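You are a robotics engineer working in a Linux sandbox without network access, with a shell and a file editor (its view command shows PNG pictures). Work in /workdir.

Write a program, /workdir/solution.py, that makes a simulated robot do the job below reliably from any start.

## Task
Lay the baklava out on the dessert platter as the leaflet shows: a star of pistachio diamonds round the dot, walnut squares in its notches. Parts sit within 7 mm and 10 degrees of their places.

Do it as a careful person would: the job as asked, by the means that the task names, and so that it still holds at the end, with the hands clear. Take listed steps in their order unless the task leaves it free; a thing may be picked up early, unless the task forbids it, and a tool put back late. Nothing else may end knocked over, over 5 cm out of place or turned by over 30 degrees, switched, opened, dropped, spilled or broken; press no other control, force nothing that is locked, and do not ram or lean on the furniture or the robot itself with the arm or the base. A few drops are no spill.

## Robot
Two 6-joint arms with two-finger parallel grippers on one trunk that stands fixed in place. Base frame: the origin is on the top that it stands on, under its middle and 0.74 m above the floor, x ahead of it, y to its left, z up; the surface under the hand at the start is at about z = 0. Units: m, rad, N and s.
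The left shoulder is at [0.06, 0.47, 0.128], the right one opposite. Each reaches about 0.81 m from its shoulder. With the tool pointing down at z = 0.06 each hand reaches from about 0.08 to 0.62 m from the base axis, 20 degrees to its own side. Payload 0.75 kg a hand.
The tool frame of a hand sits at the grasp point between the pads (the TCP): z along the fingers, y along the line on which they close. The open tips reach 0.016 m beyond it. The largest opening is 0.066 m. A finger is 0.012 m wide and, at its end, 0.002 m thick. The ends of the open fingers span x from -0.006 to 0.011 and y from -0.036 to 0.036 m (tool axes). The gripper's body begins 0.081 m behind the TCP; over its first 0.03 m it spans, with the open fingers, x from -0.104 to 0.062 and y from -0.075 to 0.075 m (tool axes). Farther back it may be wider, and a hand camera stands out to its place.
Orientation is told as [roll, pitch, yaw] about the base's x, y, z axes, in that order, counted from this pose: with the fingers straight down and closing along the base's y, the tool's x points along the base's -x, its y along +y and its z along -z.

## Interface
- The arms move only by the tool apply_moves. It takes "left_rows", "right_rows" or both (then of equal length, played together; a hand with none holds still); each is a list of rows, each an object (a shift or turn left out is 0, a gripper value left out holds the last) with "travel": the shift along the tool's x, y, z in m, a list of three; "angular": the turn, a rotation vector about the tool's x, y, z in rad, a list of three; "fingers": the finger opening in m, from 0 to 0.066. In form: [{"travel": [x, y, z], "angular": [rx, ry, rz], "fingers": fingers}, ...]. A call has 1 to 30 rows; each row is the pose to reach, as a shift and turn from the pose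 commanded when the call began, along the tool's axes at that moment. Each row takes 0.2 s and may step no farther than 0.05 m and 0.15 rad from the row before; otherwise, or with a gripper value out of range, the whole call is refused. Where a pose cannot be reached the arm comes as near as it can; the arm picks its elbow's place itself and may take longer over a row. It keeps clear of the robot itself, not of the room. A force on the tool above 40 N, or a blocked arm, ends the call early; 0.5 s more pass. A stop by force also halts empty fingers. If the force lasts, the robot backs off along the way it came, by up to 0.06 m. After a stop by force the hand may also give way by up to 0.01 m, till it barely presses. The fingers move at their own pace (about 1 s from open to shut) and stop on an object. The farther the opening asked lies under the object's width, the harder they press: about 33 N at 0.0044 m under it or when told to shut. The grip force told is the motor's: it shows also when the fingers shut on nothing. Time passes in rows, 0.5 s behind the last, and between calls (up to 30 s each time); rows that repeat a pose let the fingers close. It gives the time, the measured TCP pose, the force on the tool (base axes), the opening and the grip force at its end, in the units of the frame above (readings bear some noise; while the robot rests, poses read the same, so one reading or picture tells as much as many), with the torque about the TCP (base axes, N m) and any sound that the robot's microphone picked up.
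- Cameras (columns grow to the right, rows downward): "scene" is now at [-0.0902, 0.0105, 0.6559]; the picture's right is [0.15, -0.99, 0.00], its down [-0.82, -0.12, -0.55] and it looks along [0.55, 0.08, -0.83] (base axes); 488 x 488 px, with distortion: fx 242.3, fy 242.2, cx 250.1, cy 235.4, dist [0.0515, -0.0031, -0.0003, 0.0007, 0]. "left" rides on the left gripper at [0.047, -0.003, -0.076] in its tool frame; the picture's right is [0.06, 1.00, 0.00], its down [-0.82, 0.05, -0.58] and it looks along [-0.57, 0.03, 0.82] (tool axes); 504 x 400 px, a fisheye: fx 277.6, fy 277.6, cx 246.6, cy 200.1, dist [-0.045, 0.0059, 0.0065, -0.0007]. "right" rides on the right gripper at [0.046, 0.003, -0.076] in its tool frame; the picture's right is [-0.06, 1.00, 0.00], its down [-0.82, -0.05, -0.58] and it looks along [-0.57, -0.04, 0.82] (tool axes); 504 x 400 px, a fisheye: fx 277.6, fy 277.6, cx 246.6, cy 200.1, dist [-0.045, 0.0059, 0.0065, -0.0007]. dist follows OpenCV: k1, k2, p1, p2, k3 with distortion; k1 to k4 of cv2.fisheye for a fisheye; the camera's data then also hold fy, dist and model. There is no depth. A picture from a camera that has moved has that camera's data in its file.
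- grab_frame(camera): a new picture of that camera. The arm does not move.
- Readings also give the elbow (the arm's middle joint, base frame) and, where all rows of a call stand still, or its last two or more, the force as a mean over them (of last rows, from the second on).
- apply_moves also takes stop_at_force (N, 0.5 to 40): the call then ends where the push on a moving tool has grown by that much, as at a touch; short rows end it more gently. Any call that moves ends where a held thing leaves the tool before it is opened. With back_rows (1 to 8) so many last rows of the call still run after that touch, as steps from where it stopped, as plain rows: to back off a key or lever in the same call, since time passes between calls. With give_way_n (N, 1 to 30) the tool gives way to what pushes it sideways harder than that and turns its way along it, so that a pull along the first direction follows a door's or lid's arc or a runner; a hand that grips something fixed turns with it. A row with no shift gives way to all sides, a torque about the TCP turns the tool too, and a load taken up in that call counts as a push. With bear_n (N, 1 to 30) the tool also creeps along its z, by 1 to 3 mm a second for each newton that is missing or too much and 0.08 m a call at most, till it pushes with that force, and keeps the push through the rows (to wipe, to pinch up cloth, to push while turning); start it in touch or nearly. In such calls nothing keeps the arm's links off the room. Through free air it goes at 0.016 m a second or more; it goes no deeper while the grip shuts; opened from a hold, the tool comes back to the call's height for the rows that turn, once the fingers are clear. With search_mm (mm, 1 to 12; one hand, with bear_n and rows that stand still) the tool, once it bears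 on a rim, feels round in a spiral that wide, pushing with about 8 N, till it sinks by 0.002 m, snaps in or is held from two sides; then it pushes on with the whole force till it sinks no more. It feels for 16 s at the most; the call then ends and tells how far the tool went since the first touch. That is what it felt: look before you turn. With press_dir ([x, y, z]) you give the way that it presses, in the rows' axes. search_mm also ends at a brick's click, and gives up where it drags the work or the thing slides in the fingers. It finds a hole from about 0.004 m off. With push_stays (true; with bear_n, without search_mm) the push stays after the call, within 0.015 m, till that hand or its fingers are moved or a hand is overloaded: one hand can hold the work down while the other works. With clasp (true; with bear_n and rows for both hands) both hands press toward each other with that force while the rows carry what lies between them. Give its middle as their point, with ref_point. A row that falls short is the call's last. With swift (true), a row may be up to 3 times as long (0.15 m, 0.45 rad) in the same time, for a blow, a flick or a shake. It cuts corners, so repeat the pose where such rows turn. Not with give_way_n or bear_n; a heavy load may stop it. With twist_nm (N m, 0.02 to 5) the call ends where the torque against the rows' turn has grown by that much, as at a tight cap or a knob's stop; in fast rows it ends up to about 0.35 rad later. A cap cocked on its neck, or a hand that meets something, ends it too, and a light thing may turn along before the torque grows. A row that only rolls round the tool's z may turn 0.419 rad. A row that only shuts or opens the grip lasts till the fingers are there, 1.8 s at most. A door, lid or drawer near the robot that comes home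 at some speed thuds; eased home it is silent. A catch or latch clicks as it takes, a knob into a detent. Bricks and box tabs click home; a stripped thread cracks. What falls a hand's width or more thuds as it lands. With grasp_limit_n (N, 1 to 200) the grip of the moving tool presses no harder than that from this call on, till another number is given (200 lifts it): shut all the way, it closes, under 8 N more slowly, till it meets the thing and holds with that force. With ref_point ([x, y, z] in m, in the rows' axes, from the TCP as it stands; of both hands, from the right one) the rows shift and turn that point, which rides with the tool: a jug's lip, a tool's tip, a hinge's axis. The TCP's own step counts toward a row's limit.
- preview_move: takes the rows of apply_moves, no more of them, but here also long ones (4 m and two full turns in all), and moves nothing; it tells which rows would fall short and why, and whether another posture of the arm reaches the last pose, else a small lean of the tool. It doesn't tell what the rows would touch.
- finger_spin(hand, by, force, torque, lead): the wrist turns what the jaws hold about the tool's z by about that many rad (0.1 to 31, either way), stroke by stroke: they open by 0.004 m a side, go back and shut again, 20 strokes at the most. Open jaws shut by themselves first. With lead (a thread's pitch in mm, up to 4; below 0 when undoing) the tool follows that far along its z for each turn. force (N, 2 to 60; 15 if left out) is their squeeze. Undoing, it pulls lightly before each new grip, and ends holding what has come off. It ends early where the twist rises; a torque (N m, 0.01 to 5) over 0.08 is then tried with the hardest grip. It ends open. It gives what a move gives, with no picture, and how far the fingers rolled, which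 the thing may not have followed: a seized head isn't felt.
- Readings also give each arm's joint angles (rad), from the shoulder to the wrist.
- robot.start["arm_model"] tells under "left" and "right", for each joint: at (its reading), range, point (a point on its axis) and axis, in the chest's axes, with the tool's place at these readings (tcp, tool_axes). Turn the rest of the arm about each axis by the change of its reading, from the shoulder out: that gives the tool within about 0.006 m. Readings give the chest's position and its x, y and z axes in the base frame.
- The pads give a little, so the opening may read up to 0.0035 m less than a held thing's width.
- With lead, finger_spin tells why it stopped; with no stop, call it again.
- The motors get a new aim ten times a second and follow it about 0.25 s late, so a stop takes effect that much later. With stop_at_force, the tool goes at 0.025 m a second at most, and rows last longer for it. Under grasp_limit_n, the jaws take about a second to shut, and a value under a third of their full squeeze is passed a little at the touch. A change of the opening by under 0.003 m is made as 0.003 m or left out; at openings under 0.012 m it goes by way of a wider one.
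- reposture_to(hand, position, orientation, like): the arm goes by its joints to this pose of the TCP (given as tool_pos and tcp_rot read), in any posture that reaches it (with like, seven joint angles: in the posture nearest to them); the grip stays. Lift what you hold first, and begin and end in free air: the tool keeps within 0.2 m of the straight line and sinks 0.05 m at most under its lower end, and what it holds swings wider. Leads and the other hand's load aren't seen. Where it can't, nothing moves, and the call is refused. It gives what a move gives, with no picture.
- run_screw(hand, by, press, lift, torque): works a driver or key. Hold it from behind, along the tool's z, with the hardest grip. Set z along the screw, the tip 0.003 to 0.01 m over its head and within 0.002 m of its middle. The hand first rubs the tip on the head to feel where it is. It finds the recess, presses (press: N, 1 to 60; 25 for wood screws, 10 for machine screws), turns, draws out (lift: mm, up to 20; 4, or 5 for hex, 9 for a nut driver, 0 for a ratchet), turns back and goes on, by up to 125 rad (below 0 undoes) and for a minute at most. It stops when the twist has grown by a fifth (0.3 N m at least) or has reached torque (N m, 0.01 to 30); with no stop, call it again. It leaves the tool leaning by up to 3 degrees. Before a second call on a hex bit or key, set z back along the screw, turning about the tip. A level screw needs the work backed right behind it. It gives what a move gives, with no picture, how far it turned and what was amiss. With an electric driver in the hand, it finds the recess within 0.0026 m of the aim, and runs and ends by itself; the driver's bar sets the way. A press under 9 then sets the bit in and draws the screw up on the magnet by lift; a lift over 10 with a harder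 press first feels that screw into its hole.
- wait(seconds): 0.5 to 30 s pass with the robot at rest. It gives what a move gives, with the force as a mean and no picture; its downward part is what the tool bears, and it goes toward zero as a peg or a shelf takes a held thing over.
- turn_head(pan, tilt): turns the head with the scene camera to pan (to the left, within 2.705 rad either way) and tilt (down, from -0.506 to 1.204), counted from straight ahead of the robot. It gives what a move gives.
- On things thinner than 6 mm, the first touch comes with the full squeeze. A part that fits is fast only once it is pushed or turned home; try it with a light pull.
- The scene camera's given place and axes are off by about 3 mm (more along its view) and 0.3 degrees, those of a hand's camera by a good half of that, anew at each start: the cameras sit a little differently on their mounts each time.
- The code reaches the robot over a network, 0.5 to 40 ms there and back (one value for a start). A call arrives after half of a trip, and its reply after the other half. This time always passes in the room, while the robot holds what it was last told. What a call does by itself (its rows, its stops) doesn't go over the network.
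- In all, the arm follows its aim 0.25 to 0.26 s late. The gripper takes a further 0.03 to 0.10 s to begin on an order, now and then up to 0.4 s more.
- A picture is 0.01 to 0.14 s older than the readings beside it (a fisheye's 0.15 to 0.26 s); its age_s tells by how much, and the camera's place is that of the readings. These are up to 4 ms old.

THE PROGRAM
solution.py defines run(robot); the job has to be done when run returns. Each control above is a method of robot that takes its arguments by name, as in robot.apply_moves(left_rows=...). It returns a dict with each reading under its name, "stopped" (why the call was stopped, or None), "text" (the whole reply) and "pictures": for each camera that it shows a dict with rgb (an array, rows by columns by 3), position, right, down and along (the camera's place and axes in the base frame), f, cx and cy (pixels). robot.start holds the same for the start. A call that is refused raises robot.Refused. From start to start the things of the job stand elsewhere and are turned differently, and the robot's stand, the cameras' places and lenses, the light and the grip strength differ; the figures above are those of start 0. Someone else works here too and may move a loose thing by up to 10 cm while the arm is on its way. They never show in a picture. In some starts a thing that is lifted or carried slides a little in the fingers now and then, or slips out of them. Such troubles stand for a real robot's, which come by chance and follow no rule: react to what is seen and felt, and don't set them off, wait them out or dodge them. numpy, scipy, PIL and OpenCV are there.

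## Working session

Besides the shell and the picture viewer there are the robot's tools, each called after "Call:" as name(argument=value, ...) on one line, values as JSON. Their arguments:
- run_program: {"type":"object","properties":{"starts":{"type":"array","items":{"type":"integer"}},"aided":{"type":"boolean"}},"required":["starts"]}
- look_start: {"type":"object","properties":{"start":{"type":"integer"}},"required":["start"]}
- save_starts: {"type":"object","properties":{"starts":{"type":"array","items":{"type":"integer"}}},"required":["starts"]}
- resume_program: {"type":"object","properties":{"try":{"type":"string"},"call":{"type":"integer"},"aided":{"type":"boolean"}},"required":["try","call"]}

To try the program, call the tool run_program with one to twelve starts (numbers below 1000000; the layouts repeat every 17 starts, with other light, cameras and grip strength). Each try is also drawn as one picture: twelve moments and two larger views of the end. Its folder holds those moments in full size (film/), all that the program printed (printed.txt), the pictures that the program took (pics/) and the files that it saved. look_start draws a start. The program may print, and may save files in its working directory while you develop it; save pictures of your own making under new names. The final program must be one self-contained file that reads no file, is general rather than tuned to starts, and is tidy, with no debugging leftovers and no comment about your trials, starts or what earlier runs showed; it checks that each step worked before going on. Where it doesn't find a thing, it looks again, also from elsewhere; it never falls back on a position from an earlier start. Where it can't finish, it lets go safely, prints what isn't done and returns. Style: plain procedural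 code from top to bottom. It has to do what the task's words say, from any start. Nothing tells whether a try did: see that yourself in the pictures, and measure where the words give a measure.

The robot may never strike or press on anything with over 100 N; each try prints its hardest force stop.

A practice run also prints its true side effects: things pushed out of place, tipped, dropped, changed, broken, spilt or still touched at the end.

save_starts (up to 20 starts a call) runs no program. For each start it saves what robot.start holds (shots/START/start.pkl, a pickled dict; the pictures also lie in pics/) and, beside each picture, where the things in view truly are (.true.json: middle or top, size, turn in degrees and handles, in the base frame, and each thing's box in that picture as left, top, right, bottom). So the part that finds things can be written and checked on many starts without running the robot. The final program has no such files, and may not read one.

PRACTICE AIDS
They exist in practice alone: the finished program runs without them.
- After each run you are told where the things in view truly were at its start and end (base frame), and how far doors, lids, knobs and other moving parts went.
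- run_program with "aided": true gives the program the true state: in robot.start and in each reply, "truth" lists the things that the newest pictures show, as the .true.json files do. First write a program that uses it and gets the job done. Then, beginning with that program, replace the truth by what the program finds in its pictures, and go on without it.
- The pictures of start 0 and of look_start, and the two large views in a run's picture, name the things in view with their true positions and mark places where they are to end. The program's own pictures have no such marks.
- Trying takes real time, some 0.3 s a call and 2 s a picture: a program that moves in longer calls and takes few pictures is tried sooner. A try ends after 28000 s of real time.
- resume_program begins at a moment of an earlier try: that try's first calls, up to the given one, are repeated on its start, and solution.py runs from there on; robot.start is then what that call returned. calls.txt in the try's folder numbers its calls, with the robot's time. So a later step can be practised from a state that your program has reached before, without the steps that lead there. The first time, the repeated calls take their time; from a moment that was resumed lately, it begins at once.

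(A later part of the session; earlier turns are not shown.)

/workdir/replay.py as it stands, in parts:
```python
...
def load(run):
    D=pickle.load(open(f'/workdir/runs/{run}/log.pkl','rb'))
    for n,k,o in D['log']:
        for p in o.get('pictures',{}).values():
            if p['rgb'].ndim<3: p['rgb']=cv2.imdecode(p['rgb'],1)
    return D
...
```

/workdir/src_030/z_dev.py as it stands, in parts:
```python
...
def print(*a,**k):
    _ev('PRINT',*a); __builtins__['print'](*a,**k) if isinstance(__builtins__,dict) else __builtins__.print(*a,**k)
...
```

View /workdir/v/a.png

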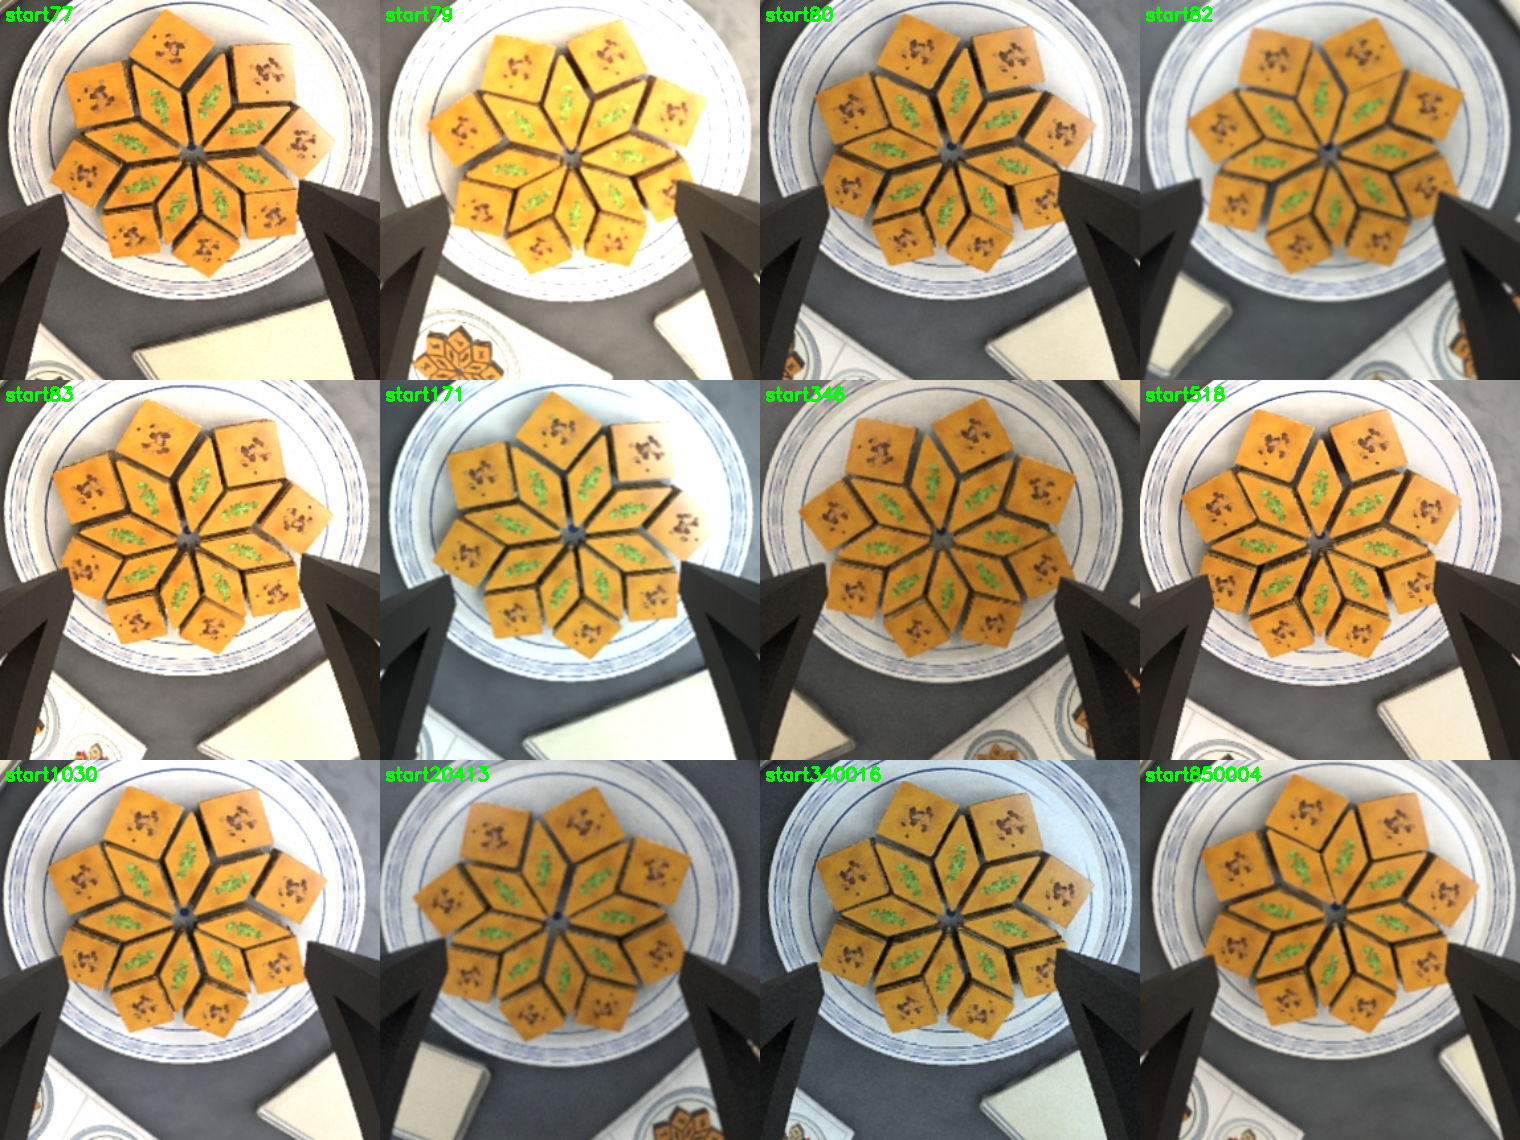

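View /workdir/v/b.png

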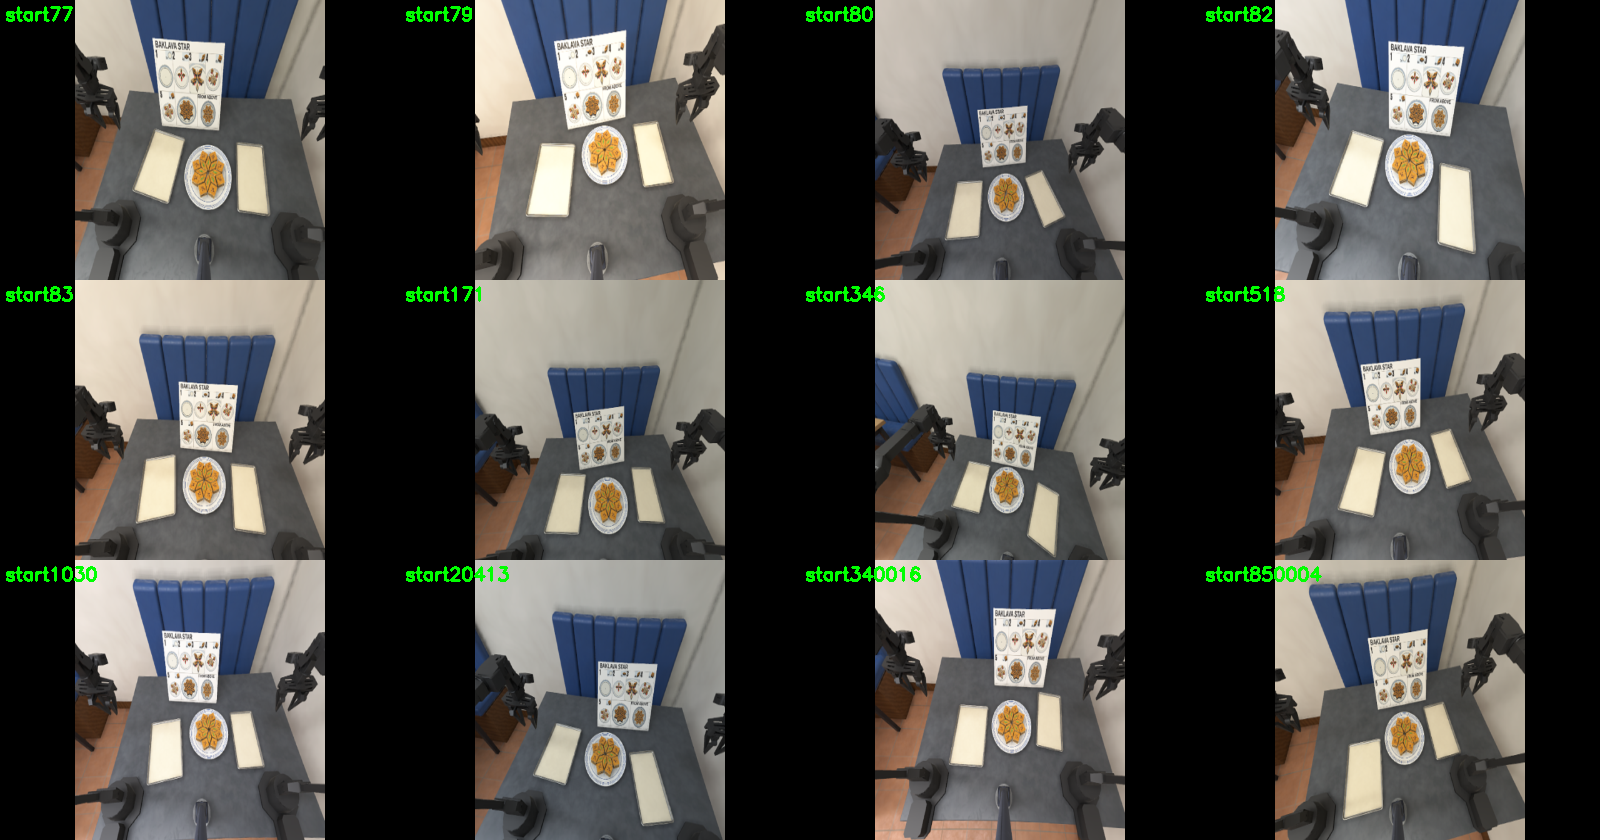

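```bash
cd /workdir && ls runs/031_start77/pics | sed -n 1,16p; cat runs/031_start77/pics/$(ls runs/031_start77/pics | grep json | sed -n 8p) | head -c 600; echo; ls runs/030_start69/pics | grep png | wc -l; python3 - <<'E'
import pickle,glob,os
L=pickle.load(open('/workdir/runs/030_start69/log.pkl','rb'))['log']
print(len(L),sum(len(o.get('pictures',{})) for n,k,o in L),[(i+1,n,list(o.get('pictures',{}))) for i,(n,k,o) in enumerate(L[:14])])
print(sorted(os.path.basename(f) for f in glob.glob('/workdir/runs/030_start69/pics/*.png'))[:20])
E
```

```text
000_left.json
000_left.png
000_right.json
000_right.png
000_scene.json
000_scene.png
006_scene.json
006_scene.png
008_right.json
008_right.png
012_left.json
012_left.png
015_left.json
015_left.png
018_scene.json
018_scene.png
{"position": [-0.0985, 0.0032, 0.6468], "right": [0.0507, -0.9987, 0.0], "down": [-0.8995, -0.0457, -0.4345], "along": [0.4339, 0.022, -0.9007], "f": 225.2, "cx": 250.1, "cy": 235.4, "fy": 225.1, "dist": [0.0515, -0.0031, -0.0003, 0.0007, 0], "model": "radial", "age_s": 0.017}
137
384 134 [(1, 'reposture_to', []), (2, 'reposture_to', []), (3, 'apply_moves', []), (4, 'apply_moves', []), (5, 'grab_frame', ['scene']), (6, 'apply_moves', []), (7, 'grab_frame', ['right']), (8, 'apply_moves', []), (9, 'apply_moves', []), (10, 'grab_frame', ['left']), (11, 'apply_moves', []), (12, 'grab_frame', ['left']), (13, 'apply_moves', []), (14, 'grab_frame', ['scene'])]
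['000_left.png', '000_right.png', '000_scene.png', '006_scene.png', '008_right.png', '012_left.png', '015_left.png', '018_scene.png', '021_left.png', '024_left.png', '026_left.png', '035_left.png', '038_left.png', '041_left.png', '046_left.png', '048_left.png', '051_left.png', '053_left.png', '060_left.png', '064_left.png']
```

```bash
cd /workdir && python3 - <<'E'
import cv2,glob,numpy as np,os
rows=[]
for s,c in [(77,220),(77,395),(82,124),(82,219),(83,276),(518,52),(850004,466)]:
    d=f'runs/031_start{s}'
    C=[l.split() for l in open(d+'/calls.txt') if l.strip()]
    g=[int(x[0]) for x in C if x[3]=='grab_frame']
    fs=sorted(glob.glob(d+'/pics/*.png'),key=lambda f:int(os.path.basename(f).split('_')[0]))[3:]
    assert len(fs)==len(g)
    k=max(i for i,x in enumerate(g) if x<c)
    col=[]
    for j in (k,k+1,k+2,k+3):
        im=cv2.resize(cv2.imread(fs[j]),(280,222))
        col.append(cv2.putText(im,f'{s} call {g[j]}',(4,215),0,0.5,(0,255,0),2))
    rows.append(np.vstack(col))
cv2.imwrite('v/a.png',np.hstack(rows))
E
```

```text
(no output)
```

View /workdir/v/a.png

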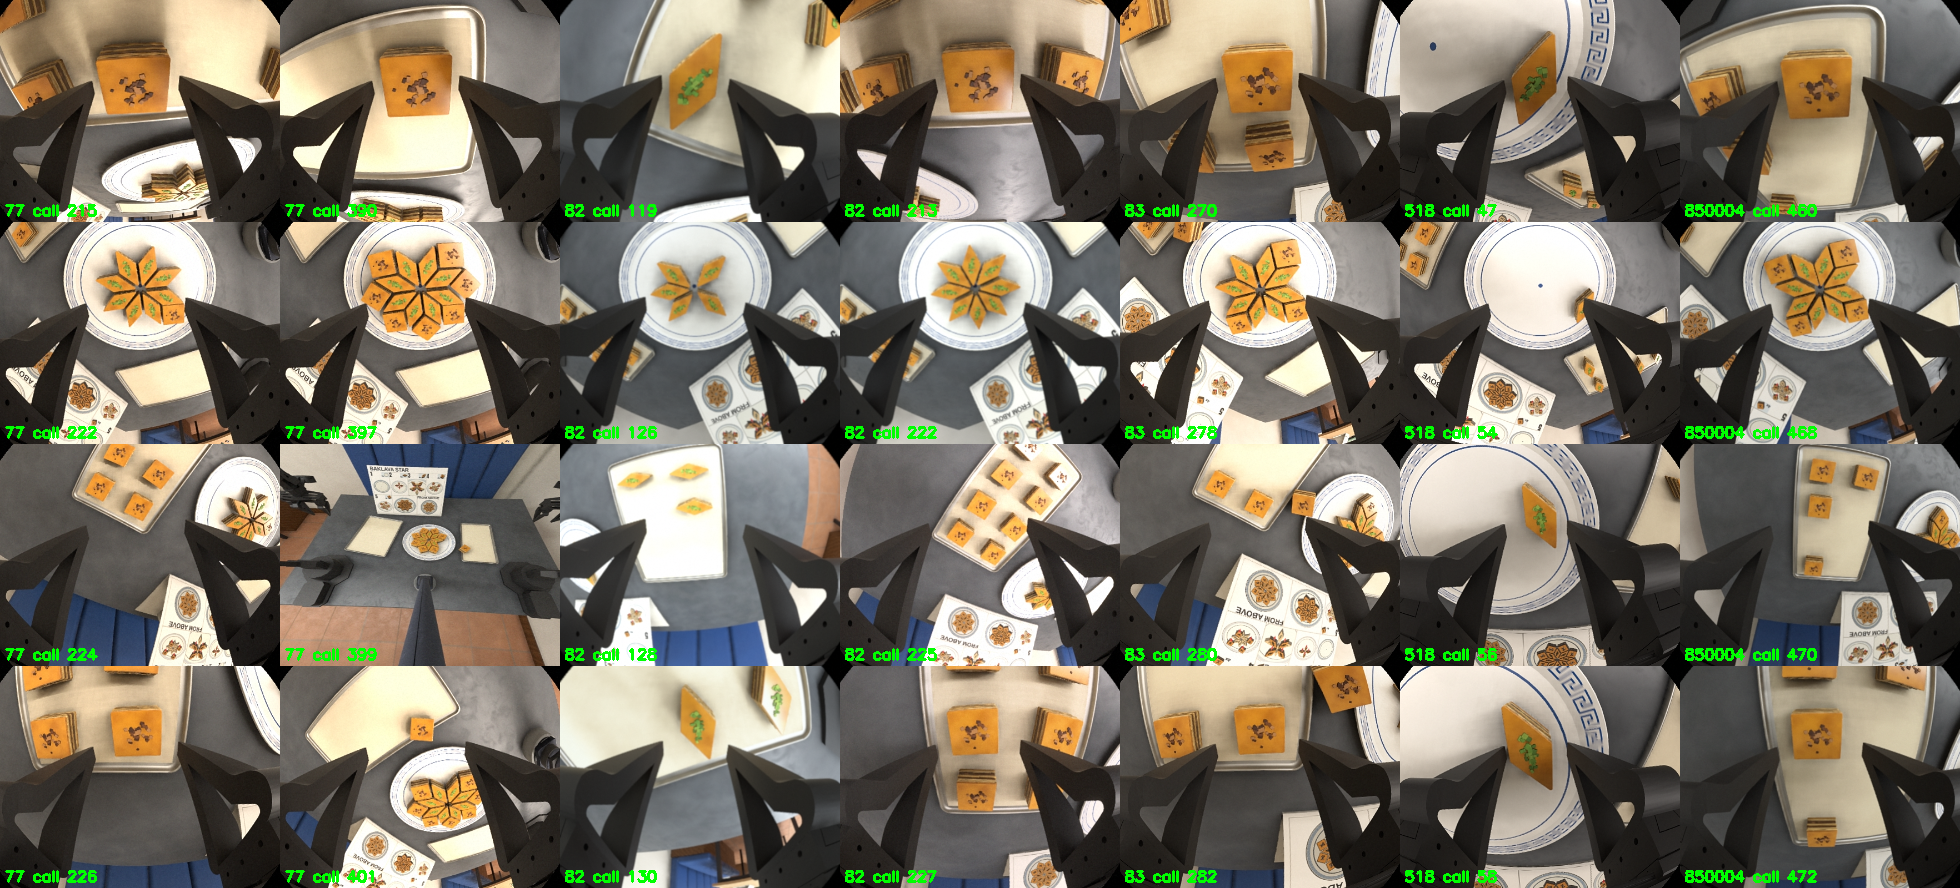

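```bash
cd /workdir && for d in 024_start20 026_start48 027_start55; do echo "== $d"; cut -c1-220 runs/$d/printed.txt; done; tail -14 runs/024_start20/events.txt | cut -c1-200; cmp solution.py runs/031_start850004/solution.py && echo "solution.py is the tested file"
```

```text
== 024_start20
Not done: the next piece can't be found or laid.
0 of the 8 pistachio pieces are not in their places.
1 of the 8 walnut pieces are not in their places.
calls 610 pics 229 sim 1234.2 cpu 269 stops [(85, 'stopped in row 6 (left hand): the held t')]
n=15 unclear 0 yaw -4.4 p135:3.4/0 p183:3.7/0 p223:1.9/1 p269:1.2/1 p313:1.9/1 p360:0.8/1 p47:1.7/1 p91:2.3/0 w112:1.8/0 w157:3.5/0 w203:3.0/1 w22:0.5/0 w247:2.3/0 w291:3.5/0 w68:2.8/0
== 026_start48
Not done: a hand's camera doesn't make out the platter and the fingers.
8 of the 8 pistachio pieces are not in their places.
8 of the 8 walnut pieces are not in their places.
calls 21 pics 9 sim 44.6 cpu 1 stops []
== 027_start55
Done: all 16 pieces lie in their places.
calls 563 pics 188 sim 940.8 cpu 137 stops [(256, 'stopped in row 6 (right hand): the held '), (419, 'stopped in row 9 (right hand): the held ')]
n=16 unclear 0 yaw -1.6 p133:1.8/0 p182:2.1/2 p225:1.1/1 p270:1.5/1 p312:2.3/0 p358:2.0/0 p45:1.2/0 p89:1.0/2 w111:2.6/0 w155:3.5/1 w203:3.3/1 w22:1.5/0 w246:3.4/1 w292:3.4/1 w337:1.7/1 w68:2.8/1
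603 travel right True goal [226.6, -292.0, 137.3] err [-0.5, -0.9, -1.2] rot [-0.0, 0.1, -0.0] w 0.0661 t 1214.3
604 find_askew [('w', 1.0, [223, -280, 29], 8), ('w', 1.0, [224, -280, 28], 6), ('w', 1.0, [223, -280, 28], 6)]
605 travel right True goal [233.6, -291.5, 137.3] err [0.5, 0.7, -0.0] rot [-0.1, 0.0, 0.0] w 0.0661 t 1218.4
606 find_askew [('w', 0.84, [224, -281, 32], 2), ('w', 0.81, [224, -280, 33], 6), ('w', 0.78, [224, -280, 33], 6)]
606 examine at [229.5, -283.4] walnut s 0.84 [224.3, -280.8, 32.4] tilt 2
606 plan_move None
607 travel right True goal [320.0, -470.2, 220.0] err [-0.4, -0.0, -0.2] rot [-0.0, 0.1, 0.2] w 0.0661 t 1224.2
608 travel left True goal [324.9, 138.0, 209.1] err [0.6, 0.8, -1.0] rot [-0.1, 0.1, -0.0] w 0.0661 t 1227.7
609 measure_platter left True [345.9, 104.2, 8.0] yaw -4.4 tilt [1.7, -0.4] drop 0.9
609 survey True n=15 unclear 0 yaw -4.4 p135:3.4/0 p183:3.7/0 p223:1.9/1 p269:1.2/1 p313:1.9/1 p360:0.8/1 p47:1.7/1 p91:2.3/0 w112:1.8/0 w157:3.5/0 w203:3.0/1 w22:0.5/0 w247:2.3/0 w291:3.5/0 w68:2.8/0
610 travel left True goal [320.0, 469.8, 220.0] err [-1.2, 0.3, -0.9] rot [0.0, 0.1, 0.2] w 0.0661 t 1234.2
610 PRINT Not done: the next piece can't be found or laid.
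610 PRINT 0 of the 8 pistachio pieces are not in their places.
610 PRINT 1 of the 8 walnut pieces are not in their places.
solution.py is the tested file
```

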